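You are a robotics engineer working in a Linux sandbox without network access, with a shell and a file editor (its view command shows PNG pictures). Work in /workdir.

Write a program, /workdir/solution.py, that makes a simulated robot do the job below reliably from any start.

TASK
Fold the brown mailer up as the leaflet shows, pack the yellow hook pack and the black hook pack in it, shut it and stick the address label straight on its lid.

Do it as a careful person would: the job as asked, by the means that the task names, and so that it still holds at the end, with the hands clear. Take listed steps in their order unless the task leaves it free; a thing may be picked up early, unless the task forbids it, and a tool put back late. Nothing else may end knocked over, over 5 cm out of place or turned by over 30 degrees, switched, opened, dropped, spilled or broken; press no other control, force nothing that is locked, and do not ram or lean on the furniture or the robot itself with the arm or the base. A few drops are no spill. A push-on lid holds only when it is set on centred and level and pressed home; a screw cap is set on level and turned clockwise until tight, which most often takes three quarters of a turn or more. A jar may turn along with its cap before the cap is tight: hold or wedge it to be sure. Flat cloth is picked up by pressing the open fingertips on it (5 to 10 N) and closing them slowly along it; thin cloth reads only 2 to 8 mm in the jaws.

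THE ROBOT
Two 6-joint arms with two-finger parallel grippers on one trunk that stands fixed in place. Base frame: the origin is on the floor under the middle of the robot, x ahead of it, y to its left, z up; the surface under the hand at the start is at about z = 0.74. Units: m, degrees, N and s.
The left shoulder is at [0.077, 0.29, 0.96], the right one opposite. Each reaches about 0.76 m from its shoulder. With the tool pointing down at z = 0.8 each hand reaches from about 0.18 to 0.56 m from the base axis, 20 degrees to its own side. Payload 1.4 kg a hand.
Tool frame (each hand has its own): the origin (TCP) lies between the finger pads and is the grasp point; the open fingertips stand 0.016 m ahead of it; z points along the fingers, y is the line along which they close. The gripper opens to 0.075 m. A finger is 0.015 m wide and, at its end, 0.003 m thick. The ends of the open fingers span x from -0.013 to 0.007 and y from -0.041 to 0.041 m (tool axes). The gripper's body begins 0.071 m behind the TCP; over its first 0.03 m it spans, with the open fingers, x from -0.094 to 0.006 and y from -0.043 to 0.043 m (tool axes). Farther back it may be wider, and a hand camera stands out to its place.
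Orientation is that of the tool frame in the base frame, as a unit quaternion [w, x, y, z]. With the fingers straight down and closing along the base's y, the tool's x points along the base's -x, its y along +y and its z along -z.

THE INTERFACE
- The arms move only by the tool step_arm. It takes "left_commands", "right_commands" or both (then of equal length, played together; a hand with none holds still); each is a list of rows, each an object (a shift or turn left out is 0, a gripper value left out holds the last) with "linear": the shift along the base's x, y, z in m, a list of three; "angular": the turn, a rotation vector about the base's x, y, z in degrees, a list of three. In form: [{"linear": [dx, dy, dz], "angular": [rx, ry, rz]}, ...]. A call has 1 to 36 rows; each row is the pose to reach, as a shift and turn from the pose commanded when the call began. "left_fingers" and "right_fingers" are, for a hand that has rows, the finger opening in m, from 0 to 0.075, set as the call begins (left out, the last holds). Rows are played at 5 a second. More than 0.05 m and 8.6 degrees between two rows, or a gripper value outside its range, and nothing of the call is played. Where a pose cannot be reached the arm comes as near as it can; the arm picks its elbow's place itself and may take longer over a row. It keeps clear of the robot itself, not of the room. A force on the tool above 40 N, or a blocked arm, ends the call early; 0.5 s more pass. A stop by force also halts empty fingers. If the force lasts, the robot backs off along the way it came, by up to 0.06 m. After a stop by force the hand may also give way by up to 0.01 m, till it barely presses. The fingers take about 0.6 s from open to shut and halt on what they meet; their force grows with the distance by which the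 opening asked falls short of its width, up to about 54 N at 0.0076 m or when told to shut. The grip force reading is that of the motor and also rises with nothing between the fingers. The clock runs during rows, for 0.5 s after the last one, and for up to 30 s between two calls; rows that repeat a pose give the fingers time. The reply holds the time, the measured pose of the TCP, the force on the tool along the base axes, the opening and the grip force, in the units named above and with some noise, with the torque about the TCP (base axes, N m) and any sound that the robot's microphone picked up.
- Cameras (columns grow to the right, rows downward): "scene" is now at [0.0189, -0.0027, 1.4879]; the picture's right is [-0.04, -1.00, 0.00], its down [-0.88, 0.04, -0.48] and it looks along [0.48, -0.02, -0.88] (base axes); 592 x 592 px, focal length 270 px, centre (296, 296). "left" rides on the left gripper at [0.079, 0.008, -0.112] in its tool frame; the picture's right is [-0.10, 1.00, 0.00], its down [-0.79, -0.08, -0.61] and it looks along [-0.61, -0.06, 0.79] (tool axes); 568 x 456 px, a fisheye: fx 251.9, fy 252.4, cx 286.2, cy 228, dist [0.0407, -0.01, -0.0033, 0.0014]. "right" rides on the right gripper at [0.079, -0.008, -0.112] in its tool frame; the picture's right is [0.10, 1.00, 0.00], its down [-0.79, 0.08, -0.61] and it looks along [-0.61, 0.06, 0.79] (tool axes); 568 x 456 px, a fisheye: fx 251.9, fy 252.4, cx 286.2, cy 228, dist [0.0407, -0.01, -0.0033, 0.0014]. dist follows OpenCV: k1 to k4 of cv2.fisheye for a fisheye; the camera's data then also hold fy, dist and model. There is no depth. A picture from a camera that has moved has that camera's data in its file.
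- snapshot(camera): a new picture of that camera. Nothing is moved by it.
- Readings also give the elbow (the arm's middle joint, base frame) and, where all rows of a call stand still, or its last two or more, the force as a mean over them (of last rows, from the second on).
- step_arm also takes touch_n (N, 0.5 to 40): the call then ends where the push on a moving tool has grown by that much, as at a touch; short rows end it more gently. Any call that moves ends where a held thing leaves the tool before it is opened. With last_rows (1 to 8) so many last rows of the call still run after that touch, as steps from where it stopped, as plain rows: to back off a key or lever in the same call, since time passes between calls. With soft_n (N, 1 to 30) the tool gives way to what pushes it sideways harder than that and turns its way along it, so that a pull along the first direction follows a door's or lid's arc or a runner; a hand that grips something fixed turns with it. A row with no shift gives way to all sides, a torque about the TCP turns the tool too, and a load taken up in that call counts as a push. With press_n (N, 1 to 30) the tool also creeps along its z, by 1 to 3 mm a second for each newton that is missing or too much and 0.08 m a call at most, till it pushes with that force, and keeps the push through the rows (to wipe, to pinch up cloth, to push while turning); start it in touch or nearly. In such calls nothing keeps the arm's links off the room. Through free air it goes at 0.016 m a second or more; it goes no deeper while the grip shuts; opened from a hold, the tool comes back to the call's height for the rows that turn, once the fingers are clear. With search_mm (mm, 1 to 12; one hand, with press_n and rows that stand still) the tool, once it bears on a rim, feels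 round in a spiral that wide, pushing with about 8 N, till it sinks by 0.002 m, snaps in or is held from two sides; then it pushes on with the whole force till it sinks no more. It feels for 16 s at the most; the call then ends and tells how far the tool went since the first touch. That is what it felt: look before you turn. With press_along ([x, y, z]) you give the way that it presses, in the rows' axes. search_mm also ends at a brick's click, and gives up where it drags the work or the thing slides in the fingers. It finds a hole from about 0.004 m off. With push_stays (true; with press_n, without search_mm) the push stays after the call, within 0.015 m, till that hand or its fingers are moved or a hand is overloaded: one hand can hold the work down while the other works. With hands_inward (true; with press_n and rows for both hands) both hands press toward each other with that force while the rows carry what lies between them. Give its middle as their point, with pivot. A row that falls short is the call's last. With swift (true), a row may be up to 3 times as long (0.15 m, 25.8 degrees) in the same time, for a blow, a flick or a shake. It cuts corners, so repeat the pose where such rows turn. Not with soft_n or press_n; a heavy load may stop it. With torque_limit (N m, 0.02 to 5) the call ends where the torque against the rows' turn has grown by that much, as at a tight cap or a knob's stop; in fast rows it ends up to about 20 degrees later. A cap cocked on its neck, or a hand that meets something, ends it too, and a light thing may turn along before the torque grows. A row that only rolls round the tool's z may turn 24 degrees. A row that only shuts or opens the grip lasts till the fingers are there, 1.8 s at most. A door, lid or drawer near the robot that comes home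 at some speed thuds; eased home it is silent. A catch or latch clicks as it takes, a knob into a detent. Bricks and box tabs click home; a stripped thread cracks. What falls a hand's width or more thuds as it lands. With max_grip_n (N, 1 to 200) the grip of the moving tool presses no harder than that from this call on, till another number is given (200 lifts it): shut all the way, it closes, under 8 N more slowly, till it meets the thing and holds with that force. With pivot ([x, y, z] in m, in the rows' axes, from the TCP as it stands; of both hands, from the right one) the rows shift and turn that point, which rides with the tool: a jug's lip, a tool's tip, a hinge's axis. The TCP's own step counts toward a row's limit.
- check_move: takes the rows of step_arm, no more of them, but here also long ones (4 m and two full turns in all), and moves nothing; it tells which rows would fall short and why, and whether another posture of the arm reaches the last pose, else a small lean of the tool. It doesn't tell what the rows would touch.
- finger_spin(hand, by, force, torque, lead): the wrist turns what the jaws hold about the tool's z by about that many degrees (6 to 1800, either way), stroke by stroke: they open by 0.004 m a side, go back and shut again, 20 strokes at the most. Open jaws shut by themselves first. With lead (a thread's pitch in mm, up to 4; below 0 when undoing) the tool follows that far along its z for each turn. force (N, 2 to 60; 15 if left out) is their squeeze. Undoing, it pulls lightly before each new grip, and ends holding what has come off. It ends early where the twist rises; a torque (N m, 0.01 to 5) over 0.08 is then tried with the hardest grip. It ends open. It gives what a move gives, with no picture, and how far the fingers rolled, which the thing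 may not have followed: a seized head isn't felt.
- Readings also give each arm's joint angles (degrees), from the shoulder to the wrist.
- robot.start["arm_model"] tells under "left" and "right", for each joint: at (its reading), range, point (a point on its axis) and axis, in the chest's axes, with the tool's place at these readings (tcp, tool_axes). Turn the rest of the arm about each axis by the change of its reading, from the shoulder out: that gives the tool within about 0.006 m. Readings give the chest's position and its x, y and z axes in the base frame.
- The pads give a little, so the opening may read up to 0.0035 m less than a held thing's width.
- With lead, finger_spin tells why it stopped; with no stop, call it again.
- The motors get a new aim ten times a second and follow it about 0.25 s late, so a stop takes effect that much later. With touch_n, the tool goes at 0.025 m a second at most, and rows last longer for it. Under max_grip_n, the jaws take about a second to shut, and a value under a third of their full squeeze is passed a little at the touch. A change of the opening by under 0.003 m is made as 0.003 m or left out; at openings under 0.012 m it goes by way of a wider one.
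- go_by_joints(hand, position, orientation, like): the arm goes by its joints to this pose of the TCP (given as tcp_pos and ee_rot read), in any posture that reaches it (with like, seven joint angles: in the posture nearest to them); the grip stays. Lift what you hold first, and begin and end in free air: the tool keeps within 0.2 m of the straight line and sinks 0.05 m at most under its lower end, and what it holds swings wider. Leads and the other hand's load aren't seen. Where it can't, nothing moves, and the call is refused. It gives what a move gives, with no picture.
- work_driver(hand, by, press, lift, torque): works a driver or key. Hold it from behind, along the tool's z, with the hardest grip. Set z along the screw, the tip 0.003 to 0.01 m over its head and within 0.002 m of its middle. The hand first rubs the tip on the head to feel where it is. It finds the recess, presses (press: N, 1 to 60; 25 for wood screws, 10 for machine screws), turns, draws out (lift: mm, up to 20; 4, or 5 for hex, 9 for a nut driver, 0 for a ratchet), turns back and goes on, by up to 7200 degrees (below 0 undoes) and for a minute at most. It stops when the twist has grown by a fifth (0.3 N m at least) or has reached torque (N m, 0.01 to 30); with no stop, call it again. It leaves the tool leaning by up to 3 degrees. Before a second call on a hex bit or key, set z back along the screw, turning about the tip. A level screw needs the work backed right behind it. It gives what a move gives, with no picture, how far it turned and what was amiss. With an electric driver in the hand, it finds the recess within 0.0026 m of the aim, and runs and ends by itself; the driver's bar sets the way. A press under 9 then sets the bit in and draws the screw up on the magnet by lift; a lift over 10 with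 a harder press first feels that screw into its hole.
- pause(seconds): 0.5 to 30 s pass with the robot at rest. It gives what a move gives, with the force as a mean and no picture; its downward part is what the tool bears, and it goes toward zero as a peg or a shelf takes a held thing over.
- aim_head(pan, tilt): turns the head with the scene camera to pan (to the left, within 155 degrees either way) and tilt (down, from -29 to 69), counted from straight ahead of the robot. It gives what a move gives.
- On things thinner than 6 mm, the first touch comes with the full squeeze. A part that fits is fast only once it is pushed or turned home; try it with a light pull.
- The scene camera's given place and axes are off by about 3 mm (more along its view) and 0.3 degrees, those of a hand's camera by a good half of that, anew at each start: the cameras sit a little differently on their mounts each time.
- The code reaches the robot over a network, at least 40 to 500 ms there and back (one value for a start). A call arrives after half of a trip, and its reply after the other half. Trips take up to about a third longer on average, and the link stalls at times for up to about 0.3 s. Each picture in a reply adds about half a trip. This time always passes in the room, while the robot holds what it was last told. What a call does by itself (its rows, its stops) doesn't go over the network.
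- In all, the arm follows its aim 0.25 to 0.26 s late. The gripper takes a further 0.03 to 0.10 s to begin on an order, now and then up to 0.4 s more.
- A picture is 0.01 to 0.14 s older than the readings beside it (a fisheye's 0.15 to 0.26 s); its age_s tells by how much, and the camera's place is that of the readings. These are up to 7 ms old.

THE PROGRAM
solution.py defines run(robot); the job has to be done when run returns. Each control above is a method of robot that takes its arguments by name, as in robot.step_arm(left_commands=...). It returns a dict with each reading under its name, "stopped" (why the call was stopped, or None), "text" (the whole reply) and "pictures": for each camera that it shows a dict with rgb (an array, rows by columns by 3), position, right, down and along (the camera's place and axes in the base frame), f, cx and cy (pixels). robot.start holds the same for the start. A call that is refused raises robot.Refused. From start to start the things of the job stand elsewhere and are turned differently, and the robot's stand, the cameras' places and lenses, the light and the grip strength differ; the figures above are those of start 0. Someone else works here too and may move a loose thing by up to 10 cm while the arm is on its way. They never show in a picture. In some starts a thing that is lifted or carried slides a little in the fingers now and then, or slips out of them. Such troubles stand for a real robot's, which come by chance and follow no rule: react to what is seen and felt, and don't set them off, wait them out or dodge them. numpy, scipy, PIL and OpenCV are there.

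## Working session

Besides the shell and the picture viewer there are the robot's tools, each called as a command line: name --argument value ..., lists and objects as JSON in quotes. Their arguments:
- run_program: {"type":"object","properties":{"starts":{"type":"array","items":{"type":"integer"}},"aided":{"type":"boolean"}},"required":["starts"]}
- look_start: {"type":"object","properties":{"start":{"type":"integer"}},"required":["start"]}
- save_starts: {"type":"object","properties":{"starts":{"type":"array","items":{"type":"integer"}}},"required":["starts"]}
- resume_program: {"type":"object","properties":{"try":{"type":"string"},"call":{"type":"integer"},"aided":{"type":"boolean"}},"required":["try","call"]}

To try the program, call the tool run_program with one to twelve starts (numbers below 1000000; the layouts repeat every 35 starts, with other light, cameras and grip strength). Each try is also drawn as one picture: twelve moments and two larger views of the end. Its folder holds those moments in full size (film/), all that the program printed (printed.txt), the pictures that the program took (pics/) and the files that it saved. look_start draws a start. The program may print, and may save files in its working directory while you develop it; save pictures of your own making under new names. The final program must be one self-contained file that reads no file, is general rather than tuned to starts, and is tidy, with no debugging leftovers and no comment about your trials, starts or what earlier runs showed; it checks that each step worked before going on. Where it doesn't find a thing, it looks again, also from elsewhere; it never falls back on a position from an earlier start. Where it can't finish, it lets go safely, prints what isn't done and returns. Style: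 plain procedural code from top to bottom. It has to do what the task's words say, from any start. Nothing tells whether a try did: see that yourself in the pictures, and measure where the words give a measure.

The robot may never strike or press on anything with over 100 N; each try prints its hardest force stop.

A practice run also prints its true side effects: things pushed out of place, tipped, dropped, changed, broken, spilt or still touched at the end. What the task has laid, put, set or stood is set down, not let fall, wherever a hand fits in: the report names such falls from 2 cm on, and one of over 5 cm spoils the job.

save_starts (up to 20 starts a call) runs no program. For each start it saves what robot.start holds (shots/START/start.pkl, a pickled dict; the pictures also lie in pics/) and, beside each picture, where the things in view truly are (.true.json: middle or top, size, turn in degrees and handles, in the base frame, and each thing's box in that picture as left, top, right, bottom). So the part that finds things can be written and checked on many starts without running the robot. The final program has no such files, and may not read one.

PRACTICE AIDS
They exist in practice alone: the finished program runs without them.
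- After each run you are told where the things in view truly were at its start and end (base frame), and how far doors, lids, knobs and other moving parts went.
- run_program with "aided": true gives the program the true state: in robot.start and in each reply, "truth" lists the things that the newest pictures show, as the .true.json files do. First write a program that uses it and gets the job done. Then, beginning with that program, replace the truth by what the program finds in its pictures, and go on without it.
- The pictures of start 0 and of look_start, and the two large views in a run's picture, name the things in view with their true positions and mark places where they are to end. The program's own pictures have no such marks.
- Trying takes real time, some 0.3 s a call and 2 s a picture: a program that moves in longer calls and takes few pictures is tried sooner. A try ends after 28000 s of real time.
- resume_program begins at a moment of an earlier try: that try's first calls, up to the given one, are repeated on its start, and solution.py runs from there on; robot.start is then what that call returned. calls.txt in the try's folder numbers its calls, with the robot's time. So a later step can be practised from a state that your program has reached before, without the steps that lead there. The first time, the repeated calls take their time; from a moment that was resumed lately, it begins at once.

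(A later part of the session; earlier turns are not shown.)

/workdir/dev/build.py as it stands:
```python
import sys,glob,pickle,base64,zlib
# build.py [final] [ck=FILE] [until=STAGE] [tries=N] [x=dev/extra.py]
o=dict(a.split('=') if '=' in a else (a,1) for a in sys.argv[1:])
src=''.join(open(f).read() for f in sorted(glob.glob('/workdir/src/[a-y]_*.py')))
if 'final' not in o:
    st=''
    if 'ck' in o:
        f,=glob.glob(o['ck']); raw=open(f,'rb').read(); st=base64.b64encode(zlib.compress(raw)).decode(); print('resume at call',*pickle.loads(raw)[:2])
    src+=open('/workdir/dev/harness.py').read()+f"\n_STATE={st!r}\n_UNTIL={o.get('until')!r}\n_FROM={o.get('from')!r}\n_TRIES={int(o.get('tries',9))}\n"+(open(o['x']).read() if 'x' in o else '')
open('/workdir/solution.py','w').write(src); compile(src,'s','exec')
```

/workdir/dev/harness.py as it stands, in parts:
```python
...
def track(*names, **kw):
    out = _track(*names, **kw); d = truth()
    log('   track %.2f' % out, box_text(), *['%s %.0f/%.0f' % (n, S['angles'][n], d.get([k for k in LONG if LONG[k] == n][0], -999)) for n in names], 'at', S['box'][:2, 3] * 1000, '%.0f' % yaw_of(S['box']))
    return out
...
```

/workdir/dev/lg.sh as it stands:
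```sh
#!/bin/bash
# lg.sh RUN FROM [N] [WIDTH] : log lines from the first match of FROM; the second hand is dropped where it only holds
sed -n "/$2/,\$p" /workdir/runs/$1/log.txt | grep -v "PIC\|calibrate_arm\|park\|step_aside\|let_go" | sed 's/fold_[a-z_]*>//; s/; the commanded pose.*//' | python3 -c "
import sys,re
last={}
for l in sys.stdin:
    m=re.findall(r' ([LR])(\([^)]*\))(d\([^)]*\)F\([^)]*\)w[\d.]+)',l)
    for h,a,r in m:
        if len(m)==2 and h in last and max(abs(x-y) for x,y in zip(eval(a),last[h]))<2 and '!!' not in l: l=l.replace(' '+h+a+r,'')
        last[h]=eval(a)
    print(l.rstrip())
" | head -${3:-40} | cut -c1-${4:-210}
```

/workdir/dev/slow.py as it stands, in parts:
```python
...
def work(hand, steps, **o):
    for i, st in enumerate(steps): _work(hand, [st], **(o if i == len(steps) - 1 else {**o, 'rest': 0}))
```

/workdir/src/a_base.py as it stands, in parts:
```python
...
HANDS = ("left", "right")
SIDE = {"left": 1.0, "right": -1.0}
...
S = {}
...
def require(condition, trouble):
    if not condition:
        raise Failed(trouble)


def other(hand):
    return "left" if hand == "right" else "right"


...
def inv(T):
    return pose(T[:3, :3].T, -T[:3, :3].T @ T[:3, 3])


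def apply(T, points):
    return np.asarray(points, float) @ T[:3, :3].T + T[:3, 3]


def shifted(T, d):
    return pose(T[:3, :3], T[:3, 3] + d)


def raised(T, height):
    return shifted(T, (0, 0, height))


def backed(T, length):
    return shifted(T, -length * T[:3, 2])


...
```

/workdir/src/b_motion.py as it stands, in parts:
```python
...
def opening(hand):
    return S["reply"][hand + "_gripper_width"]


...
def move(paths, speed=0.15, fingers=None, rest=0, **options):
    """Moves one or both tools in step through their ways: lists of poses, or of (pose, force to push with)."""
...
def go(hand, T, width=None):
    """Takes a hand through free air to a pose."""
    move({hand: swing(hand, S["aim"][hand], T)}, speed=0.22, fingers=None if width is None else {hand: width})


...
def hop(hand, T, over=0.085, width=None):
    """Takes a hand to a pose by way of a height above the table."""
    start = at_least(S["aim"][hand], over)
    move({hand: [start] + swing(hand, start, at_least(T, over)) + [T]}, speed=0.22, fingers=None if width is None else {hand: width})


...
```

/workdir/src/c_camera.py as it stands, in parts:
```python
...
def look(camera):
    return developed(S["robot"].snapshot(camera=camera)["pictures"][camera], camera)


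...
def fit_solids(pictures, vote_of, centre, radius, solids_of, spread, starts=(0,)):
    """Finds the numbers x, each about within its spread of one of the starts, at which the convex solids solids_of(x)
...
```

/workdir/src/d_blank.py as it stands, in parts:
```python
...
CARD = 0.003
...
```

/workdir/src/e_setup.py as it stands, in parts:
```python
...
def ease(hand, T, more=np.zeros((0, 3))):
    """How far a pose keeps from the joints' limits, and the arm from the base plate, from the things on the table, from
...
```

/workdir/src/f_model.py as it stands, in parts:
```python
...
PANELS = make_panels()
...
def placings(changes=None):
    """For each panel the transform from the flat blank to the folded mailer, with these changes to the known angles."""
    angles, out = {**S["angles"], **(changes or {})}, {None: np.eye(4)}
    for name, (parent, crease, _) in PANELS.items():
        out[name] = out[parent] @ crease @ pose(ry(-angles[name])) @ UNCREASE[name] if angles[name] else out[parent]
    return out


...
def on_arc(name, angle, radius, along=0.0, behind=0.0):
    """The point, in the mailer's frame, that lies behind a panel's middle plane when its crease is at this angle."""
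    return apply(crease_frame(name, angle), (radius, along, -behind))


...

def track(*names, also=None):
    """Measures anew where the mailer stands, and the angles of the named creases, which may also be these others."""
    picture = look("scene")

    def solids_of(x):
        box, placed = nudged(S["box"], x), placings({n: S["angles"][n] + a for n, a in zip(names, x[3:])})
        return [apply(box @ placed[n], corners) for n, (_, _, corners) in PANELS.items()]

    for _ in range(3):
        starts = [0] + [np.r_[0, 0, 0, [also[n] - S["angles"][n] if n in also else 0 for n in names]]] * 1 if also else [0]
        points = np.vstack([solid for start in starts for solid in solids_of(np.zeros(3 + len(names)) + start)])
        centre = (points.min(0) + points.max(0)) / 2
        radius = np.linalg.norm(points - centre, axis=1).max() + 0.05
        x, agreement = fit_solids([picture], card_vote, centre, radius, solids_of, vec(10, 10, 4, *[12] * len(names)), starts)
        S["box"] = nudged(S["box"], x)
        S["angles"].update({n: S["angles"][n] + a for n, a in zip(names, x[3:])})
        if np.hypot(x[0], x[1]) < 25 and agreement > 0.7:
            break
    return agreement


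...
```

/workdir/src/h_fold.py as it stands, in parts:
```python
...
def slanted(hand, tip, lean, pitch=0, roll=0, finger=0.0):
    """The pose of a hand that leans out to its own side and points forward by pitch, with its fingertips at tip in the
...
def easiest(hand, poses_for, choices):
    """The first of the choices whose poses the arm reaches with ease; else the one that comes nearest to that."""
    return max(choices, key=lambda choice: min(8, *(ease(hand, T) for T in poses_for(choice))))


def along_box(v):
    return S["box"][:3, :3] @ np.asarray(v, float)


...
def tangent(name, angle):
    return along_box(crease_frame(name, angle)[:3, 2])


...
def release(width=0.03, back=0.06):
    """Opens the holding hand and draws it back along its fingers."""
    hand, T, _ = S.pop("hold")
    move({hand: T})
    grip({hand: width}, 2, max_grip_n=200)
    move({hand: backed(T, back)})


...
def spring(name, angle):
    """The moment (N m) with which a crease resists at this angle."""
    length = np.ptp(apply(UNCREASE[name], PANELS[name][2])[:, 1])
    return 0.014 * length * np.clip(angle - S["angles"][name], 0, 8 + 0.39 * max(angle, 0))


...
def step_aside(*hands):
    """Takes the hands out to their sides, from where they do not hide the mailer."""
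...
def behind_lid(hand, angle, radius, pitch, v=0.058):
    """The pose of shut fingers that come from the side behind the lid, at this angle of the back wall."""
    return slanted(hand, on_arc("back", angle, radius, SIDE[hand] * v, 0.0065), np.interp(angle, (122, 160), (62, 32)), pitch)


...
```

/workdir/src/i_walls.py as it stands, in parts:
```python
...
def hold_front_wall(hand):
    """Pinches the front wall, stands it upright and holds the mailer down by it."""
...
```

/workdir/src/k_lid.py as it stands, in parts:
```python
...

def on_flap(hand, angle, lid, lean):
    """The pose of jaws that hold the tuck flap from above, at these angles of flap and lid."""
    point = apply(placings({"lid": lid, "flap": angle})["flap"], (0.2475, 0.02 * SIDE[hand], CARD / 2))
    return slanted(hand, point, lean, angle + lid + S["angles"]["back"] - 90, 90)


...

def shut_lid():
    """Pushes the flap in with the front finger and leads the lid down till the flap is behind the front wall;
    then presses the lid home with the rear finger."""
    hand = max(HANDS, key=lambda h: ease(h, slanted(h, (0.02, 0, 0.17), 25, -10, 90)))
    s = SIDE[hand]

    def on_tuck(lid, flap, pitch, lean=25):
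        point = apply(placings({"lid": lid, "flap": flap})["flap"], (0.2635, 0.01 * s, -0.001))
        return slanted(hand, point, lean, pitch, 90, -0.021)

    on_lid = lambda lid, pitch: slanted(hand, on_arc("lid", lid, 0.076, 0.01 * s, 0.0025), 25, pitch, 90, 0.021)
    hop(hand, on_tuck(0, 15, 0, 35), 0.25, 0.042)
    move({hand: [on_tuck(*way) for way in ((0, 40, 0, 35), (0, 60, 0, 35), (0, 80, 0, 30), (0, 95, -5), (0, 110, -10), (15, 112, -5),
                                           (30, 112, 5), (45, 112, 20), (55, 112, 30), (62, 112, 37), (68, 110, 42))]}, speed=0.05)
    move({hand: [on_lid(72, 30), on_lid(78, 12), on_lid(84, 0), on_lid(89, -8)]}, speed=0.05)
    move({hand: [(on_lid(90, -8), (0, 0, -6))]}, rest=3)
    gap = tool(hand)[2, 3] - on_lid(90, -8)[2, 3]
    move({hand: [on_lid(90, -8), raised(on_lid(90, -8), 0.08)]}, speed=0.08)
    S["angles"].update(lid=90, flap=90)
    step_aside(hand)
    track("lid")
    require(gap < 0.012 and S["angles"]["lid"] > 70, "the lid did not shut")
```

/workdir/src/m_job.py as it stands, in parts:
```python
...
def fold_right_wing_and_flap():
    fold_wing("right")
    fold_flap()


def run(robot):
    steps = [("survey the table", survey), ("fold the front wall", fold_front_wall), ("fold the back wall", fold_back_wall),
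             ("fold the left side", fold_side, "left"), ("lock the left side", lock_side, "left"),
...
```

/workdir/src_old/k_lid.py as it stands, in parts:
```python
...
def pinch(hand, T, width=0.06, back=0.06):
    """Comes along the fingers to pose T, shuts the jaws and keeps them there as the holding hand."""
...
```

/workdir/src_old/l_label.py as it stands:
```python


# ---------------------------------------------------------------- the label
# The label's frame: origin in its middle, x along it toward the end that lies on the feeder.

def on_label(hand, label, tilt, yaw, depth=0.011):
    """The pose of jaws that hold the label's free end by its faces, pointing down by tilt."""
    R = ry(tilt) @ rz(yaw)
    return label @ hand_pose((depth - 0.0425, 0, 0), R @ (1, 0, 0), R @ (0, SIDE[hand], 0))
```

```bash
cd /workdir; python3 - <<'E'
p='src/k_lid.py'; s=open(p).read()
a=s.index('def on_flap'); b=s.index('def shut_lid')
new='''def twist_wing(hand):
    """Pinches a wing of the standing lid and turns it forward; the lid leans back a little so that the wing clears the side."""
    name, lid = hand + " wing", S["angles"]["lid"]
    start = S["box"] @ placings()[name]
    grasp = lambda lean: inv(start) @ slanted(hand, on_arc(name, S["angles"][name], 0.018, -SIDE[hand] * 0.185), lean, 0, 90)
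    at = lambda lean, back, angle: S["box"] @ placings({"lid": lid - back, name: angle})[name] @ grasp(lean)
    lean = easiest(hand, lambda lean: [backed(start @ grasp(lean), 0.05), at(lean, 10, 25), at(lean, 0, 95)], (42, 50, 35, 58, 28))
    pinch(hand, start @ grasp(lean), 0.05, 0.13, back=0.05)
    work(hand, [at(lean, *way) for way in ((10, 25), (10, 50), (5, 75), (0, 95))], speed=0.08, rest=3)
    work(hand, [at(lean, 0, 72), at(lean, 0, 50)], speed=0.08)
    work(hand, [at(lean, 0, 50)], fingers={hand: 0.03}, rest=2)
    work(hand, [backed(at(lean, 0, 50), 0.06)])
    S["angles"][name] = 50


def crease_wing(hand):
    """Pushes a wing on round with the front finger and shuts the jaws on wing and lid.
    So sharp a fold springs back to about square."""
    name, along, width = hand + " wing", -SIDE[hand] * 0.18, 0.054
    front = lambda a: slanted(hand, on_arc(name, a, 0.036, along, np.interp(a, (60, 100), (0.0045, 0.0015))), 60, 0, 90, -width / 2)
    hop(hand, backed(front(20), 0.04), 0.13, width)
    work(hand, [front(20)] + [(front(a), spring(name, a) / 0.036 * tangent(name, a)) for a in range(45, 136, 15)], speed=0.07)
    shut = slanted(hand, on_arc(name, 180, 0.032, along, 0.0015), 60, 0, 90)
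    work(hand, [shut], fingers={hand: 0}, rest=10)
    thickness = opening(hand)
    work(hand, [shut], fingers={hand: width}, rest=2)
    work(hand, [front(a) for a in (135, 115, 95, 80)] + [backed(front(80), 0.05)], speed=0.1)
    require(0.004 < thickness < 0.012, f"the {hand} wing was not folded")
    S["angles"][name] = 96


def fold_wing(hand):
    step_aside(*HANDS)
    track("lid")
    hold_front_wall(other(hand))
    track("lid")
    if S["angles"][hand + " wing"] < 40:
        twist_wing(hand)
    crease_wing(hand)
    step_aside(hand)


def fold_flap(hand):
    """Pinches the tuck flap and bends it forward, leaning the lid back to get further."""
    track("lid")
    start = S["angles"]["lid"]

    def at(lean, flap, lid):
        point = apply(placings({"lid": lid, "flap": flap})["flap"], (0.2475, 0.02 * SIDE[hand], CARD / 2))
        return slanted(hand, point, lean, flap + lid + S["angles"]["back"] - 90, 90)

    lean = easiest(hand, lambda lean: [backed(at(lean, 0, start), 0.05), at(lean, 100, -28)], (35, 42, 49, 56, 63))
    pinch(hand, at(lean, 0, start), 0.06, 0.22, back=0.05)
    work(hand, [at(lean, flap, -0.28 * flap) for flap in (20, 40, 60, 80, 100)], speed=0.08, rest=6)
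    work(hand, [at(lean, 80, -12), at(lean, 58, 8), at(lean, 56, 0)], speed=0.08)
    work(hand, [at(lean, 56, 0)], fingers={hand: 0.04}, rest=2)
    work(hand, [backed(at(lean, 56, 0), 0.06)])
    S["angles"].update(flap=55, lid=0)


'''
s=s[:a]+new+s[b:]
open(p,'w').write(s)
p='src/m_job.py'; s=open(p).read()
s=s.replace('''    fold_wing("right")
    fold_flap()
''','''    fold_wing("right")
    fold_flap("right")
    release(0.04)
    step_aside(*HANDS)
    track("lid", "flap")
''')
open(p,'w').write(s)
E
python3 dev/build.py ck='runs/082_start0/ck_*_fold_left_wing.pkl' tries=1; cat src/l_label.py
```

```text
resume at call 211 fold_left_wing


# ---------------------------------------------------------------- the label

LABEL_PLACE = pose(p=(0, -0.02, 0.063))


def on_label(hand, label, tilt, yaw, depth=0.013):
    """The pose of jaws that hold the label's free end by its faces, pointing down by tilt."""
    R = ry(tilt) @ rz(yaw)
    return label @ hand_pose((depth - 0.0425, 0, 0), R @ (1, 0, 0), R @ (0, SIDE[hand], 0))


def laid(hand, slope, yaw):
    """The pose of the jaws when the label's far end lies in its place and the label rises from there at this slope."""
    free, a = 0.072, np.radians(slope)
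    return on_label(hand, S["box"] @ shifted(LABEL_PLACE, (free * (1 - np.cos(a)), 0, free * np.sin(a))), 25 + 0.6 * max(0, 24 - slope), yaw)


def stick_label():
    """Peels the label off its feeder, lays it on the lid far end first, and dabs it down with the other hand."""
    hand, helper = "right", "left"
    label = seek("label", find_label, hand)
    track()
    tilt, yaw = max(((t, y) for t in (25, 35, 45) for y in range(-30, 31, 5)), key=lambda way: min(
        10, ease(hand, on_label(hand, label, *way)), ease(hand, raised(backed(on_label(hand, label, *way), 0.04), 0.06)),
        ease(hand, laid(hand, 8, way[1])), ease(hand, laid(hand, 31, way[1]))) - 0.05 * (way[0] + abs(way[1])))
    go(hand, raised(backed(on_label(hand, label, tilt, yaw), 0.03), 0.06), 0.024)
    seen, agreement = fit_label(look(hand), label, 2)
    require(agreement > 0.6 and distance(seen, label) < 0.02, "the label is no longer where it was")
    take = on_label(hand, seen, tilt, yaw)
    move({hand: [backed(take, 0.035), take]}, speed=0.06)
    settle(hand)
    grip({hand: 0})
    move({hand: [shifted(take, seen[:3, :3] @ d) for d in ((-0.005, 0, 0.01), (-0.01, 0, 0.025), (-0.02, 0, 0.05), (-0.03, 0, 0.085))]}, speed=0.04)
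    over = raised(laid(hand, 31, yaw), 0.015)
    hop(hand, over, 0.16)
    settle(hand)
    usual = shifted(S["box"] @ LABEL_PLACE, along_box((0.0425, 0, 0.015))) @ pose(ry(31)) @ pose(p=(-0.0425, 0, 0))
    moved = lambda x: nudged(S["box"], x) @ inv(S["box"])
    x, agreement = fit_solids([look("scene")], white_vote, usual[:3, 3], 0.09, lambda x: [apply(moved(x) @ usual, LABEL)], vec(4, 4, 3))
    require(agreement > 0.5, "the label is not in the fingers")
    lay = lambda slope: inv(moved(x)) @ laid(hand, slope, yaw)
    move({hand: raised(lay(31), 0.012)}, speed=0.03)
    settle(hand)
    move({hand: [lay(slope) for slope in (31, 24, 16, 8)]}, speed=0.03)
    dab = lambda u: slanted(helper, (u, LABEL_PLACE[1, 3], 0.065), 22, 0, 90)
    press = lambda u: move({helper: [raised(dab(u), 0.008), dab(u), (dab(u), (0, 0, -5))]}, speed=0.06, rest=2)
    lift = lambda u: move({helper: [dab(u), raised(dab(u), 0.008)]}, speed=0.06)
    hop(helper, raised(dab(0.032), 0.015), 0.13, 0)
    press(0.032)
    lift(0.032)
    press(0.016)
    opened = raised(lay(8), 0.003)
    move({hand: opened}, fingers={hand: 0.012}, rest=2)
    move({hand: shifted(opened, along_box((-0.025, 0, 0.008)))}, speed=0.03)
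    move({hand: shifted(opened, along_box((-0.025, SIDE[hand] * 0.14, 0.06)))})
    lift(0.016)
    for u in (0, -0.012, -0.024, -0.036):
        press(u)
        lift(u)
    step_aside(*HANDS)
```

resume_program --try "082_start0" --call 211 --aided true

```text
start 0: the program ran to its end; ended at 659 s after 96 calls; force stops 0; side effects: none; picture: runs/089_start0/film.png
truly, at the start (base frame, m): brown mailer middle [0.391, 0.018, 0.741], turned -100.0 degrees; hook pack middle [0.32, 0.259, 0.749], turned -74.0 degrees; brown mailer inside top [0.395, 0.017, 0.743], turned -100.0 degrees; hook pack middle [0.467, 0.33, 0.749], turned 12.0 degrees; address label middle [0.5, -0.372, 0.815], turned -109.0 degrees; brown mailer right front ear middle [0.287, -0.075, 0.741], turned to -0.0 degrees (shut 90.0, open 0.0); brown mailer right outer wall middle [0.37, -0.099, 0.741], turned to -0.0 degrees (shut 90.0, open 0.0); brown mailer right wall top middle [0.364, -0.133, 0.741], turned to 0.0 degrees (shut 90.0, open 0.0); brown mailer right inner wall middle [0.358, -0.165, 0.741], turned to 0.0 degrees (shut 90.0, open 0.0); brown mailer front wall middle [0.306, 0.033, 0.741], turned to 0.0 degrees (shut 90.0, open 0.0); brown mailer right back ear middle [0.456, -0.106, 0.741], turned to 0.0 degrees (shut 90.0, open 0.0); brown mailer left front ear middle [0.327, 0.141, 0.741], turned to -0.0 degrees (shut 90.0, open 0.0); brown mailer back wall middle [0.477, 0.002, 0.741], turned to -0.0 degrees (shut 90.0, open 0.0); brown mailer left outer wall middle [0.413, 0.135, 0.741], turned to -0.0 degrees (shut 90.0, open 0.0); brown mailer left wall top middle [0.419, 0.168, 0.741], turned to 0.0 degrees (shut 90.0, open 0.0); brown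 mailer left inner wall middle [0.425, 0.201, 0.741], turned to 0.0 degrees (shut 90.0, open 0.0)
truly, at the end (base frame, m): brown mailer middle [0.335, 0.001, 0.741], turned -88.0 degrees; hook pack middle [0.341, -0.04, 0.752], turned 0.0 degrees; hook pack middle [0.345, 0.035, 0.752], turned -3.0 degrees; address label middle [0.347, -0.016, 0.836], turned -88.0 degrees; brown mailer left wall top middle [0.332, 0.086, 0.803], turned to 79.7 degrees (shut 90.0, open 0.0); brown mailer left lid wing middle [0.33, 0.076, 0.816], turned to 95.3 degrees (shut 90.0, open 0.0); brown mailer right wall top middle [0.338, -0.084, 0.802], turned to 93.6 degrees (shut 90.0, open 0.0); brown mailer right lid wing middle [0.334, -0.074, 0.816], turned to 95.6 degrees (shut 90.0, open 0.0); brown mailer left outer wall middle [0.332, 0.09, 0.772], turned to 89.6 degrees (shut 90.0, open 0.0); brown mailer right outer wall middle [0.338, -0.087, 0.772], turned to 89.6 degrees (shut 90.0, open 0.0); brown mailer left inner wall middle [0.333, 0.083, 0.774], turned to 99.5 degrees (shut 90.0, open 0.0); brown mailer right inner wall middle [0.338, -0.08, 0.772], turned to 85.7 degrees (shut 90.0, open 0.0); brown mailer left front ear middle [0.301, 0.085, 0.77], turned to 89.5 degrees (shut 90.0, open 0.0); brown mailer lid middle [0.345, 0.002, 0.834], turned to 54.1 degrees (shut 90.0, open 0.0); brown mailer tuck flap middle [0.273, -0.001, 0.862], turned to 40.4 degrees (shut 90.0, open 0.0); brown mailer back wall middle [0.391, 0.003, 0.772], turned to 91.2 degrees (shut 90.0, open 0.0)
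truly, parts that move: brown mailer right front ear turns from 90 (shut) to 0 (open) degrees: -0 at the start, -0 to -0 on the way, -0 at the end; brown mailer right outer wall turns from 90 (shut) to 0 (open) degrees: -0 at the start, -0 to 89.6 on the way, 89.6 at the end; brown mailer right wall top turns from 90 (shut) to 0 (open) degrees: 0 at the start, 0 to 95 on the way, 93.6 at the end; brown mailer right inner wall turns from 90 (shut) to 0 (open) degrees: 0 at the start, 0 to 93.5 on the way, 85.7 at the end; brown mailer front wall turns from 90 (shut) to 0 (open) degrees: 0 at the start, 0 to 91 on the way, 90.9 at the end; brown mailer right back ear turns from 90 (shut) to 0 (open) degrees: 0 at the start, 0 to 0 on the way, 0 at the end; brown mailer left front ear turns from 90 (shut) to 0 (open) degrees: -0 at the start, -0 to 89.5 on the way, 89.5 at the end; brown mailer back wall turns from 90 (shut) to 0 (open) degrees: -0 at the start, -0 to 91.3 on the way, 91.2 at the end
calls 307 t=659 F=91 B=91 Lid=54 T=40 lo=90 lt=80 li=100 ro=90 rt=94 ri=86 lw=95 rw=96
```

```bash
cd /workdir; dev/lg.sh 089_start0 "===== fold_left_wing" 78 170 | grep -v "hop \|pinch>\|release"; grep -n "Trying\|FAILED" runs/089_start0/*.txt | head
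```

```text
===== fold_left_wing t=0 F=89 B=90 T=1 lo=90 lt=80 li=99 ro=90 rt=94 ri=86 lw=13
   track 0.96 box-3,-4,-0 lid -1/-0 at [378.6   1.7] 3
215 hold_front_wall>pinch R(-58,-42,33)d(1,-1,-2)F(-3,-3,2)w40.0 |  box-3,-4,-0
217 hold_front_wall R(-58,-42,33)d(4,0,1)F(1,-2,10)w2.0 |  box+1,-5,-1 t2
   track 0.95 box-1,-4,+0 t2 lid 1/-0 at [381.   1.] 2
220 twist_wing>pinch L(50,95,130)d(-6,2,-4)F(-1,1,2)w49.9 |  box-1,-4,+0 t2
222 twist_wing L(36,75,129)d(-3,6,-3)F(-0,1,1)w2.0 | Lid=0 lw=83 box-2,-3,+1 t2
223 twist_wing L(40,89,130)d(-0,6,-4)F(-2,-1,0)w2.0 | lw=39 box-2,-3,+1 t3
224 twist_wing |  box-2,-3,+1 t2
225 twist_wing L(14,120,173)d(-2,1,-1)F(2,-2,2)w30.2 |  box-2,-3,+1 t2
227 crease_wing L(54,53,124)d(2,3,-4)F(-6,2,-1)w54.2 | Lid=-4 lw=129 box-3,-3,+1
228 crease_wing L(52,45,125)d(0,3,-4)F(4,2,0)w5.5 | Lid=1 lw=172 box-3,-5,+0
229 crease_wing | lw=130 box-3,-5,+0 t1
230 crease_wing L(46,130,149)d(-8,1,-5)F(-1,-1,-2)w53.9 | lw=96 box-3,-5,+0 t1
===== fold_right_wing_and_flap t=511 F=89 B=90 T=1 lo=90 lt=80 ro=90 rt=94 ri=86 lw=96 rw=-1
   track 0.95 box-2,-3,-0 lid 0/-0 at [379.2   0.1] 2
238 hold_front_wall>pinch L(-58,42,33)d(-5,3,-0)F(-2,4,3)w39.7 |  box-2,-3,-0
240 hold_front_wall L(-58,42,33)d(-4,-2,1)F(-3,3,12)w2.3 |  box-6,-3,+1
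   track 0.96 box-2,-3,-0 lid 0/-0 at [374.9   0.5] 3
243 twist_wing>pinch R(54,-95,130)d(1,2,-1)F(-3,-1,2)w50.2 |  box-2,-3,-0
245 twist_wing L(-53,42,33)d(-4,-2,2)F(-2,2,12)w2.3 R(36,-75,130)d(1,-2,-0)F(-1,-3,0)w2.0 | T=-4 rw=94 box-3,-4,-1 t1
246 twist_wing R(40,-89,130)d(1,-2,-1)F(-4,-1,-2)w2.0 | T=-1 rw=50 box-3,-4,-1 t1
247 twist_wing |  box-3,-4,-1 t1
248 twist_wing R(9,-115,173)d(2,0,3)F(3,1,-1)w30.2 |  box-3,-4,-1 t1
250 crease_wing R(54,-53,124)d(4,2,3)F(-5,-1,0)w54.2 | Lid=-4 rw=141 box-3,-4,-1
251 crease_wing R(52,-45,125)d(-1,0,2)F(3,-2,0)w7.0 | Lid=2 T=1 rw=172 box-3,-4,-1
252 crease_wing | Lid=-1 rw=140 box-3,-3,-1
253 crease_wing R(46,-130,149)d(0,-2,1)F(-1,1,-2)w53.9 | rw=96 box-3,-3,-1
   track 0.95 box-2,-4,-1 lid -2/-1 at [373.7   0.7] 3
257 pinch R(57,-20,192)d(0,-1,0)F(2,-1,2)w60.0 |  box-2,-4,-1
259 fold_flap R(86,-20,166)d(0,-1,0)F(-1,-4,4)w2.0 | B=85 Lid=-17 T=96 box-2,-4,-1
260 fold_flap R(37,-20,183)d(2,-4,-1)F(-3,-2,0)w2.0 | B=91 Lid=-2 T=58 box-2,-4,-1 t1
261 fold_flap | T=51 box-2,-4,-1 t1
262 fold_flap R(-4,-54,210)d(2,-1,2)F(4,2,-0)w40.0 |  box-2,-4,-1 t1
   track 0.97 box-2,-3,-0 lid -2/-2 flap 54/50 at [373.3   0.3] 2
===== shut_lid t=578 F=90 Lid=-2 T=50 lo=90 lt=80 li=100 ro=90 rt=94 ri=86 lw=96 rw=96
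269 shut_lid L(-35,10,80)d(-3,-0,-0)F(0,0,4)w40.3 | Lid=74 T=68 box+15,-6,-1
270 shut_lid L(-41,10,68)d(0,-4,5)F(-3,2,3)w40.3 | Lid=86 T=48 box+18,-7,-1
271 shut_lid L(-41,10,67)d(1,-7,6)F(-0,-0,10)w40.3 | T=39 box+18,-7,-1
272 shut_lid L(-41,10,147)d(-3,2,-1)F(0,-0,-2)w40.3 | Lid=50 box+7,-2,+1
   track 0.96 box-0,-3,+0 lid 90/50 at [380.1   2.3] 3
===== stick_label t=597 F=90 B=91 Lid=50 T=40 lo=90 lt=80 li=100 ro=90 rt=94 ri=86 lw=96 rw=96
   track 0.95 box-1,-4,+0 at [380.4   2.5] 3
278 stick_label>go R(50,-353,148)d(1,-2,-0)F(-0,1,4)w24.1 |  box-1,-4,+0
280 stick_label R(78,-367,73)d(0,2,0)F(-2,1,3)w24.1 |  box-1,-4,+0
281 stick_label>settle R(78,-367,73)d(-2,1,-2)F(0,1,2)w24.1 |  box-1,-4,+0
282 stick_label>settle R(78,-367,73)d(-0,1,-1)F(-1,-0,-0)w24.1 |  box-1,-4,+0
283 stick_label>grip R(78,-367,73)d(2,1,7)F(-2,2,1)w0.3 |  box-1,-4,+0
284 stick_label R(50,-356,158)d(-0,-1,1)F(2,-2,-4)w0.3 |  box-1,-4,+0
286 stick_label>settle R(-19,-20,115)d(-0,-0,-0)F(1,4,-2)w0.3 |  box+0,-5,+1
288 stick_label R(-20,-22,112)d(1,0,2)F(0,2,0)w0.3 |  box+0,-5,+1
289 stick_label>settle R(-20,-22,112)d(-0,-1,0)F(2,3,-0)w0.3 | Lid=63 box+0,-6,+1
290 stick_label R(-29,-22,73)d(3,0,9)F(-0,-0,-2)w0.3 | Lid=83 box-1,-6,+0
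292 stick_label L(32,-20,65)d(-5,-2,2)F(0,1,10)w0.0 | Lid=86 box-1,-6,+1
293 stick_label L(32,-20,73)d(-6,3,-5)F(-0,0,-2)w0.0 |  box-1,-6,+1
294 stick_label L(16,-20,65)d(-2,-1,3)F(2,-2,11)w0.0 |  box-2,-5,+1
295 stick_label R(-29,-22,76)d(2,-0,3)F(1,0,-2)w12.2 |  box-2,-5,+1
```

```bash
cd /workdir; sed -n '/^def look/,$p' src/c_camera.py; cat dev/slow.py
```

```text
def look(camera):
    return developed(S["robot"].snapshot(camera=camera)["pictures"][camera], camera)


def without_arms(picture, reply):
    """The scene picture with the robot's arms blacked out."""
    colour = picture["colour"].copy()
    for hand in HANDS:
        for centre, radius in zip(*arm_balls(hand, read_joints(reply, hand))):
            depth = apply(inv(picture["pose"]), centre)[2]
            if depth > 0.1:
                cv2.circle(colour, [int(c) for c in project(picture, centre)], int(1.15 * radius * picture["f"] / depth), 0, -1)
    return dict(picture, colour=colour)


def is_seen(rgb):
    return cv2.erode((rgb.sum(-1) > 1).astype(np.float32), np.ones((5, 5)))


def project(picture, points, camera=None):
    c = apply(inv(picture["pose"] if camera is None else camera), points)
    if "dist" not in picture:
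        return c[..., :2] / np.maximum(c[..., 2:], 1e-3) * picture["f"] + [picture["cx"], picture["cy"]]
    r = np.hypot(c[..., 0], c[..., 1]) + 1e-12
    angle = np.arctan2(r, c[..., 2])
    scale = angle * np.polyval(list(picture["dist"][::-1]) + [1], angle * angle) / r
    return c[..., :2] * scale[..., None] * [picture["f"], picture["fy"]] + [picture["cx"], picture["cy"]]


def sample(image, uv):
    uv = np.asarray(uv, np.float32)
    return cv2.remap(image, uv[..., 0], uv[..., 1], cv2.INTER_LINEAR)


def plan_view(picture, frame, xs, ys):
    """The picture as seen square onto the plane z = 0 of a frame; rows run along xs, columns along ys."""
    grid = np.stack(np.broadcast_arrays(xs[:, None], ys[None, :], 0.0), -1)
    return sample(picture["colour"], project(picture, apply(frame, grid)))


def redness(rgb):
    """Above 0 on card, well below 0 on the table top, about 0 on the robot."""
    return (rgb[..., 0] - rgb[..., 1]) / (rgb.sum(-1) + 30)


def warmth(rgb):
    return (rgb[..., 0] - rgb[..., 2]) / (rgb.sum(-1) + 30)


def ramp(value, start, end):
    return np.clip((value - start) / (end - start), 0, 1)


def is_table(rgb):
    return np.minimum(ramp(redness(rgb), -0.025, -0.065), ramp(warmth(rgb), -0.01, -0.05))


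def is_yellow(rgb):
    return ramp((np.minimum(rgb[..., 0], rgb[..., 1]) - rgb[..., 2]) / (rgb.sum(-1) + 30), 0.135, 0.175)


def is_card(rgb):
    return ramp(warmth(rgb), 0.025, 0.065) * (1 - is_yellow(rgb))


def card_vote(rgb):
    return is_card(rgb) - 0.85 * is_table(rgb) - 0.15 * (1 - is_card(rgb))


def balance_scene_camera():
    """Finds the scene camera's colour cast from the robot's grey base plate."""
    plate = plan_view(look("scene"), pose(p=(0, 0, PLATE[1])), np.linspace(0.06, 0.14, 9), np.linspace(-0.2, 0.2, 41))
    grey = np.mean(plate[plate.sum(-1) < 1.2 * np.median(plate.sum(-1))], 0)
    gain = S["gain"]["scene"] / grey
    S["gain"]["scene"] = gain / gain.mean()


def table_colour(picture):
    """The colour of the table top around the blank."""
    rgb = plan_view(picture, S["box"], np.arange(-0.1, 0.28, 0.005), np.arange(-0.22, 0.22, 0.005))
    top = rgb[(redness(rgb) < -0.06) & (warmth(rgb) < -0.03)]
    require(len(top) > 100, "the table top is not in sight")
    return np.median(top, 0)


def balance_hand_camera(hand):
    """Makes a hand's camera see the table top in the colour that the scene camera sees."""
    gain = S["gain"][hand] * S["table colour"] / table_colour(look(hand))
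    S["gain"][hand] = gain / gain.mean()


# ---------------------------------------------------------------- finding shapes in pictures

def search_outline(picture, vote_of, outline, height, yaws, cell):
    """Seeks a flat shape that lies at a height above the table. Gives its pose and how well it fits, up to 1."""
    xs, ys = [np.arange(-size - 0.02, size + 0.02, cell) for size in S["table size"]]
    rgb = plan_view(picture, raised(S["table"], height), xs, ys)
    half = int(np.linalg.norm(outline, axis=1).max() / cell) + 5
    vote = np.pad(vote_of(rgb) * is_seen(rgb), half).astype(np.float32)
    best, best_pose = -np.inf, None
    for yaw in yaws:
        shape = np.zeros((2 * half + 1, 2 * half + 1), np.uint8)
        corners = (outline @ rz(yaw)[:2, :2].T)[:, ::-1] / cell + half
        cv2.fillPoly(shape, [np.round(corners * 16).astype(np.int32)], 1, shift=4)
        rim = cv2.dilate(shape, np.ones((9, 9), np.uint8)) - shape
        weights = (shape / shape.sum() - rim / rim.sum()).astype(np.float32) / 2
        _, score, _, (j, i) = cv2.minMaxLoc(cv2.matchTemplate(vote, weights, cv2.TM_CCORR))
        if score > best:
            best, best_pose = score, S["table"] @ pose(rz(yaw), (xs[i], ys[j], 0))
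    return best_pose, best


def gaze(picture, centre, radius, size=400):
    """The part of a picture around a point, as a pinhole camera sees it, and the function that projects into it."""
    eye = picture["pose"][:3, 3]
    frame = pose(facing(centre - eye, picture["pose"][:3, 0]), eye)
    f = size / 2 * max(0.7, np.linalg.norm(centre - eye) / radius)
    steps = (np.arange(size) - size / 2) / f
    rays = np.stack(np.broadcast_arrays(steps[None, :], steps[:, None], 1.0), -1)

    def pixels(points):
        c = (points - eye) @ frame[:3, :3]
        return c[:, :2] / np.maximum(c[:, 2:], 0.01) * f + size / 2

    return sample(picture["colour"], project(picture, apply(frame, rays))), pixels


def silhouette(solids, pixels, shape):
    mask = np.zeros(shape, np.uint8)
    for corners in solids:
        cv2.fillConvexPoly(mask, cv2.convexHull(np.round(pixels(corners) * 16).astype(np.int32)), 1, shift=4)
    return mask


def fit_solids(pictures, vote_of, centre, radius, solids_of, spread, starts=(0,)):
    """Finds the numbers x, each about within its spread of one of the starts, at which the convex solids solids_of(x)
    cover most votes. Also gives how well they then agree with the pictures, from -1 to 1."""
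    views = [((vote_of(rgb) * is_seen(rgb)).astype(np.float32), pixels) for rgb, pixels in (gaze(p, centre, radius) for p in pictures)]

    def loss(y, start):
        solids, total = solids_of(start + y * spread), 4 * y @ y
        for vote, pixels in views:
            mask = silhouette(solids, pixels, vote.shape)
            total -= cv2.mean(vote, mask)[0] * cv2.countNonZero(mask)
        return total

    def fit(start):
        y = np.zeros(len(spread))
        for step in (1, -0.6, 0.25):
            y = minimize(loss, y, (start,), "Nelder-Mead", options=dict(
                initial_simplex=y + step * np.vstack([0 * y, np.eye(len(y))]), xatol=0.02, fatol=3, maxfev=60 * len(y))).x
        return loss(y, start), start + y * spread

    x, agreement = min(map(fit, starts), key=lambda found: found[0])[1], []
    for vote, pixels in views:
        mask = silhouette(solids_of(x), pixels, vote.shape)
        inner, outer = cv2.erode(mask, np.ones((15, 15))), cv2.dilate(mask, np.ones((15, 15)))
        clear = np.where(np.abs(vote) > 0.5, np.sign(vote), 0) * (outer - inner) * (2.0 * mask - 1)
        agreement.append(clear.sum() / (np.abs(clear).sum() + 50))
    return x, np.mean(agreement)
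_work = work
def work(hand, steps, **o):
    for i, st in enumerate(steps): _work(hand, [st], **(o if i == len(steps) - 1 else {**o, 'rest': 0}))
```

```bash
cd /workdir; python3 - <<'E'
p='src/k_lid.py'; s=open(p).read()
a=s.index('def shut_lid')
s=s[:a]+'''def push_on_flap(hand, lid, flap, lean):
    """The pose of open jaws whose front fingertip is on the flap and whose rear one is over the lid,
    and the force with which that fingertip holds both creases at these angles."""
    placed = placings({"lid": lid, "flap": flap})
    point = apply(placed["flap"], (0.2625, 0.01 * SIDE[hand], -0.001))
    levers = [np.cross(point - apply(placed[name], PANELS[name][1][:3, 3]), (0, 1, 0))[[0, 2]] for name in ("lid", "flap")]
    u, z = np.linalg.solve(levers, [spring("lid", lid), spring("flap", flap)])
    return slanted(hand, point, lean, max(0, lid - 44), 90, -0.0275), along_box((u, 0, z))


def shut_lid():
    """With the other hand behind the mailer, pushes the flap in with the front finger and leads the lid down till
    the flap is behind the front wall; then presses the lid home with the rear finger."""
    lid, flap = S["angles"]["lid"], S["angles"]["flap"]
    on_lid = lambda hand, lid, pitch, lean: slanted(hand, on_arc("lid", lid, 0.064, 0.01 * SIDE[hand], 0.0025), lean, pitch, 90, 0.0275)
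    behind = lambda hand: behind_lid(hand, 90, 0.052, 0, -0.01)
    hand, lean = max(((h, lean) for lean in (25, 35, 45) for h in HANDS), key=lambda way: min(
        8, ease(way[0], raised(push_on_flap(way[0], lid, flap, way[1])[0], 0.03)), ease(way[0], on_lid(way[0], 90, -8, way[1])),
        ease(other(way[0]), behind(other(way[0])))))
    holder, stop = other(hand), behind(other(hand))
    go(holder, backed(shifted(stop, along_box((0.02, 0, 0))), 0.13), 0)
    move({holder: [shifted(stop, along_box((0.02, 0, 0))), shifted(stop, along_box((-0.004, 0, 0)))]}, speed=0.08, rest=2)
    track()
    S["hold"] = holder, S["aim"][holder], 0
    hop(hand, raised(push_on_flap(hand, lid, flap, lean)[0], 0.02), 0.2, 0.055)
    way = [(lid, flap), (15, 58), (28, 68), (32, 80), (35, 95), (40, 110), (50, 116), (58, 116), (64, 116), (68, 112)]
    work(hand, [push_on_flap(hand, max(lid, a), max(flap, b), lean) for a, b in way], speed=0.04)
    work(hand, [(on_lid(hand, a, pitch, lean), (0, 0, -1.5)) for a, pitch in ((72, 15), (78, 5), (84, -3), (89, -8))], speed=0.05)
    home = on_lid(hand, 90, -8, lean)
    work(hand, [(home, (0, 0, -7))], rest=3)
    work(hand, [home, raised(home, 0.06)], speed=0.08)
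    S.pop("hold")
    move({holder: [shifted(stop, along_box((0.015, 0, 0))), backed(shifted(stop, along_box((0.015, 0, 0))), 0.08)]})
    S["angles"].update(lid=90, flap=90)
    step_aside(*HANDS)
    track("lid", "flap", also={"lid": 50, "flap": 50}, cameras=HANDS)
    require(S["angles"]["lid"] > 76, "the lid did not stay shut")
'''
open(p,'w').write(s)
p='src/f_model.py'; s=open(p).read()
s=s.replace('def track(*names, also=None):','def track(*names, also=None, cameras=()):').replace('    picture = look("scene")\n\n    def solids_of','    pictures = [look(camera) for camera in ("scene", *cameras)]\n\n    def solids_of').replace('fit_solids([picture], card_vote','fit_solids(pictures, card_vote')
open(p,'w').write(s)
E
python3 dev/build.py ck='runs/089_start0/ck_*_shut_lid.pkl' tries=1 until=stick_label x=dev/slow.py
```

```text
resume at call 267 shut_lid
```

resume_program --try "089_start0" --call 267 --aided true

```text
start 0: the program ran to its end; ended at 622 s after 27 calls; force stops 0; side effects: sample box lid is still touched; sample box flap is still touched; picture: runs/090_start0/film.png
truly, at the start (base frame, m): brown mailer middle [0.391, 0.018, 0.741], turned -100.0 degrees; hook pack middle [0.32, 0.259, 0.749], turned -74.0 degrees; brown mailer inside top [0.395, 0.017, 0.743], turned -100.0 degrees; hook pack middle [0.467, 0.33, 0.749], turned 12.0 degrees; address label middle [0.5, -0.372, 0.815], turned -109.0 degrees; brown mailer right front ear middle [0.287, -0.075, 0.741], turned to -0.0 degrees (shut 90.0, open 0.0); brown mailer right outer wall middle [0.37, -0.099, 0.741], turned to -0.0 degrees (shut 90.0, open 0.0); brown mailer right wall top middle [0.364, -0.133, 0.741], turned to 0.0 degrees (shut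 90.0, open 0.0); brown mailer right inner wall middle [0.358, -0.165, 0.741], turned to 0.0 degrees (shut 90.0, open 0.0); brown mailer front wall middle [0.306, 0.033, 0.741], turned to 0.0 degrees (shut 90.0, open 0.0); brown mailer right back ear middle [0.456, -0.106, 0.741], turned to 0.0 degrees (shut 90.0, open 0.0); brown mailer left front ear middle [0.327, 0.141, 0.741], turned to -0.0 degrees (shut 90.0, open 0.0); brown mailer back wall middle [0.477, 0.002, 0.741], turned to -0.0 degrees (shut 90.0, open 0.0); brown mailer left outer wall middle [0.413, 0.135, 0.741], turned to -0.0 degrees (shut 90.0, open 0.0); brown mailer left wall top middle [0.419, 0.168, 0.741], turned to 0.0 degrees (shut 90.0, open 0.0); brown mailer left inner wall middle [0.425, 0.201, 0.741], turned to 0.0 degrees (shut 90.0, open 0.0)
truly, at the end (base frame, m): brown mailer middle [0.338, 0.175, 0.751], turned -46.0 degrees; hook pack middle [0.372, 0.155, 0.759], turned 42.0 degrees; brown mailer inside top [0.341, 0.178, 0.752], turned -46.0 degrees; hook pack middle [0.322, 0.212, 0.76], turned 41.0 degrees; address label middle [0.5, -0.372, 0.815], turned -109.0 degrees; brown mailer tuck flap middle [0.364, 0.197, 0.901], turned to 112.2 degrees (shut 90.0, open 0.0); brown mailer lid middle [0.383, 0.216, 0.858], turned to 11.2 degrees (shut 90.0, open 0.0); brown mailer left lid wing middle [0.315, 0.255, 0.858], turned to 95.4 degrees (shut 90.0, open 0.0); brown mailer right lid wing middle [0.419, 0.147, 0.856], turned to 95.7 degrees (shut 90.0, open 0.0); brown mailer left wall top middle [0.286, 0.242, 0.813], turned to 79.7 degrees (shut 90.0, open 0.0); brown mailer back wall middle [0.382, 0.216, 0.773], turned to 90.2 degrees (shut 90.0, open 0.0); brown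 mailer left inner wall middle [0.285, 0.236, 0.784], turned to 99.5 degrees (shut 90.0, open 0.0); brown mailer right wall top middle [0.404, 0.119, 0.81], turned to 93.6 degrees (shut 90.0, open 0.0); brown mailer left outer wall middle [0.28, 0.241, 0.782], turned to 89.6 degrees (shut 90.0, open 0.0); brown mailer front wall middle [0.301, 0.139, 0.788], turned to 90.0 degrees (shut 90.0, open 0.0); brown mailer right inner wall middle [0.398, 0.119, 0.78], turned to 85.7 degrees (shut 90.0, open 0.0)
truly, parts that move: brown mailer right front ear turns from 90 (shut) to 0 (open) degrees: -0 at the start, -0 to -0 on the way, -0 at the end; brown mailer right outer wall turns from 90 (shut) to 0 (open) degrees: -0 at the start, -0 to 89.6 on the way, 89.6 at the end; brown mailer right wall top turns from 90 (shut) to 0 (open) degrees: 0 at the start, 0 to 93.7 on the way, 93.6 at the end; brown mailer right inner wall turns from 90 (shut) to 0 (open) degrees: 0 at the start, 0 to 85.7 on the way, 85.7 at the end; brown mailer front wall turns from 90 (shut) to 0 (open) degrees: 0 at the start, 0 to 90.2 on the way, 90 at the end; brown mailer right back ear turns from 90 (shut) to 0 (open) degrees: 0 at the start, 0 to 0 on the way, 0 at the end; brown mailer left front ear turns from 90 (shut) to 0 (open) degrees: -0 at the start, -0 to -0 on the way, -0 at the end; brown mailer back wall turns from 90 (shut) to 0 (open) degrees: -0 at the start, -0 to 91.3 on the way, 90.2 at the end
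[293] shut_lid F=90 B=90 Lid=11 T=112 lo=90 lt=80 li=100 rt=94 ri=86 lw=95 rw=96
Failed('the lid did not stay shut')
calls 294 t=618 F=90 B=90 Lid=11 T=112 lo=90 lt=80 li=100 rt=94 ri=86 lw=95 rw=96
```

```bash
cd /workdir; dev/lg.sh 090_start0 "===== shut_lid" 30 190
```

```text
===== shut_lid t=0 F=90 Lid=-2 T=50 lo=90 lt=80 li=100 ro=90 rt=94 ri=86 lw=96 rw=96
268 shut_lid>go R(83,-105,115)d(0,1,2)F(-7,2,1)w0.0 | B=91 Lid=-2 T=50 lo=90 lt=80 li=100 ro=90 rt=94 ri=86 lw=96 rw=96 box-2,-3,-0
269 shut_lid R(59,10,54)d(-1,1,-3)F(4,1,-2)w0.0 | F=90 box-5,-3,-1
   track 0.93 box-3,-2,+0 at [370.9  -0.9] 1
271 shut_lid>hop L(57,10,215)d(-7,2,-3)F(-6,5,-3)w55.4 |  box-3,-2,+0
272 shut_lid L(57,10,195)d(-6,1,2)F(3,-2,2)w55.4 R(61,13,54)d(-2,1,-3)F(3,-0,-2)w0.0 | T=59 box-3,-2,+0
273 shut_lid L(20,10,180)d(-1,0,2)F(1,-1,1)w55.4 | Lid=10 T=66 box-7,-2,+1
274 shut_lid L(-5,10,157)d(0,-0,2)F(4,-3,2)w55.4 | Lid=23 T=77 box-7,-2,+1
275 shut_lid L(-10,10,143)d(-1,0,1)F(2,-3,2)w55.4 | Lid=28 T=86 box-7,-2,+1
276 shut_lid L(-10,10,130)d(-1,2,-0)F(-1,-0,5)w55.4 | Lid=32 T=98 box-7,-2,+1
277 shut_lid L(-8,10,116)d(-3,3,-2)F(-3,2,4)w55.7 | Lid=38 T=110 box-7,-2,+1
278 shut_lid L(-13,10,101)d(5,1,2)F(0,0,2)w53.1 | T=125 box-7,-2,+1
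279 shut_lid L(-18,10,91)d(17,-1,9)F(2,-2,2)w53.9 | Lid=27 T=121 box-8,-3,+1
280 shut_lid L(-20,10,83)d(17,-1,11)F(3,-2,2)w53.6 | Lid=32 box-8,-2,+1
281 shut_lid L(-24,10,78)d(17,-1,12)F(1,-2,3)w53.6 | Lid=37 box-9,-3,+2
282 shut_lid L(-32,10,76)d(23,-8,17)F(-1,3,6)w54.2 | Lid=33 box-14,-6,+2
283 shut_lid L(-34,10,75)d(28,-11,17)F(0,1,7)w54.2 | Lid=28 T=128 box-17,-8,+2
284 shut_lid L(-36,10,72)d(32,-11,20)F(-2,3,9)w53.9 | Lid=23 T=131 box-18,-8,+2
285 shut_lid L(-36,10,69)d(34,-12,25)F(-2,3,11)w54.2 | Lid=19 box-18,-8,+1
286 shut_lid |  box-18,-8,+1
287 shut_lid |  box-18,-8,+1
288 shut_lid L(-36,10,128)d(-1,7,-6)F(2,-0,-4)w53.9 | Lid=11 T=120 box-80,+9,+1 t10
289 shut_lid R(82,-58,91)d(-0,-2,-1)F(-0,1,-3)w0.0 |  box-80,+8,+1 t10
   track 0.23 box+26,-27,+102 t8 lid -20/11 flap 97/112 at [347.4 211. ] -58
FAILED Failed('the lid did not stay shut') F=90 B=90 Lid=11 T=112 lo=90 lt=80 li=100 rt=94 ri=86 lw=95 rw=96
===== end t=618 cpu=4 F=90 B=90 Lid=11 T=112 lo=90 lt=80 li=100 rt=94 ri=86 lw=95 rw=96
```

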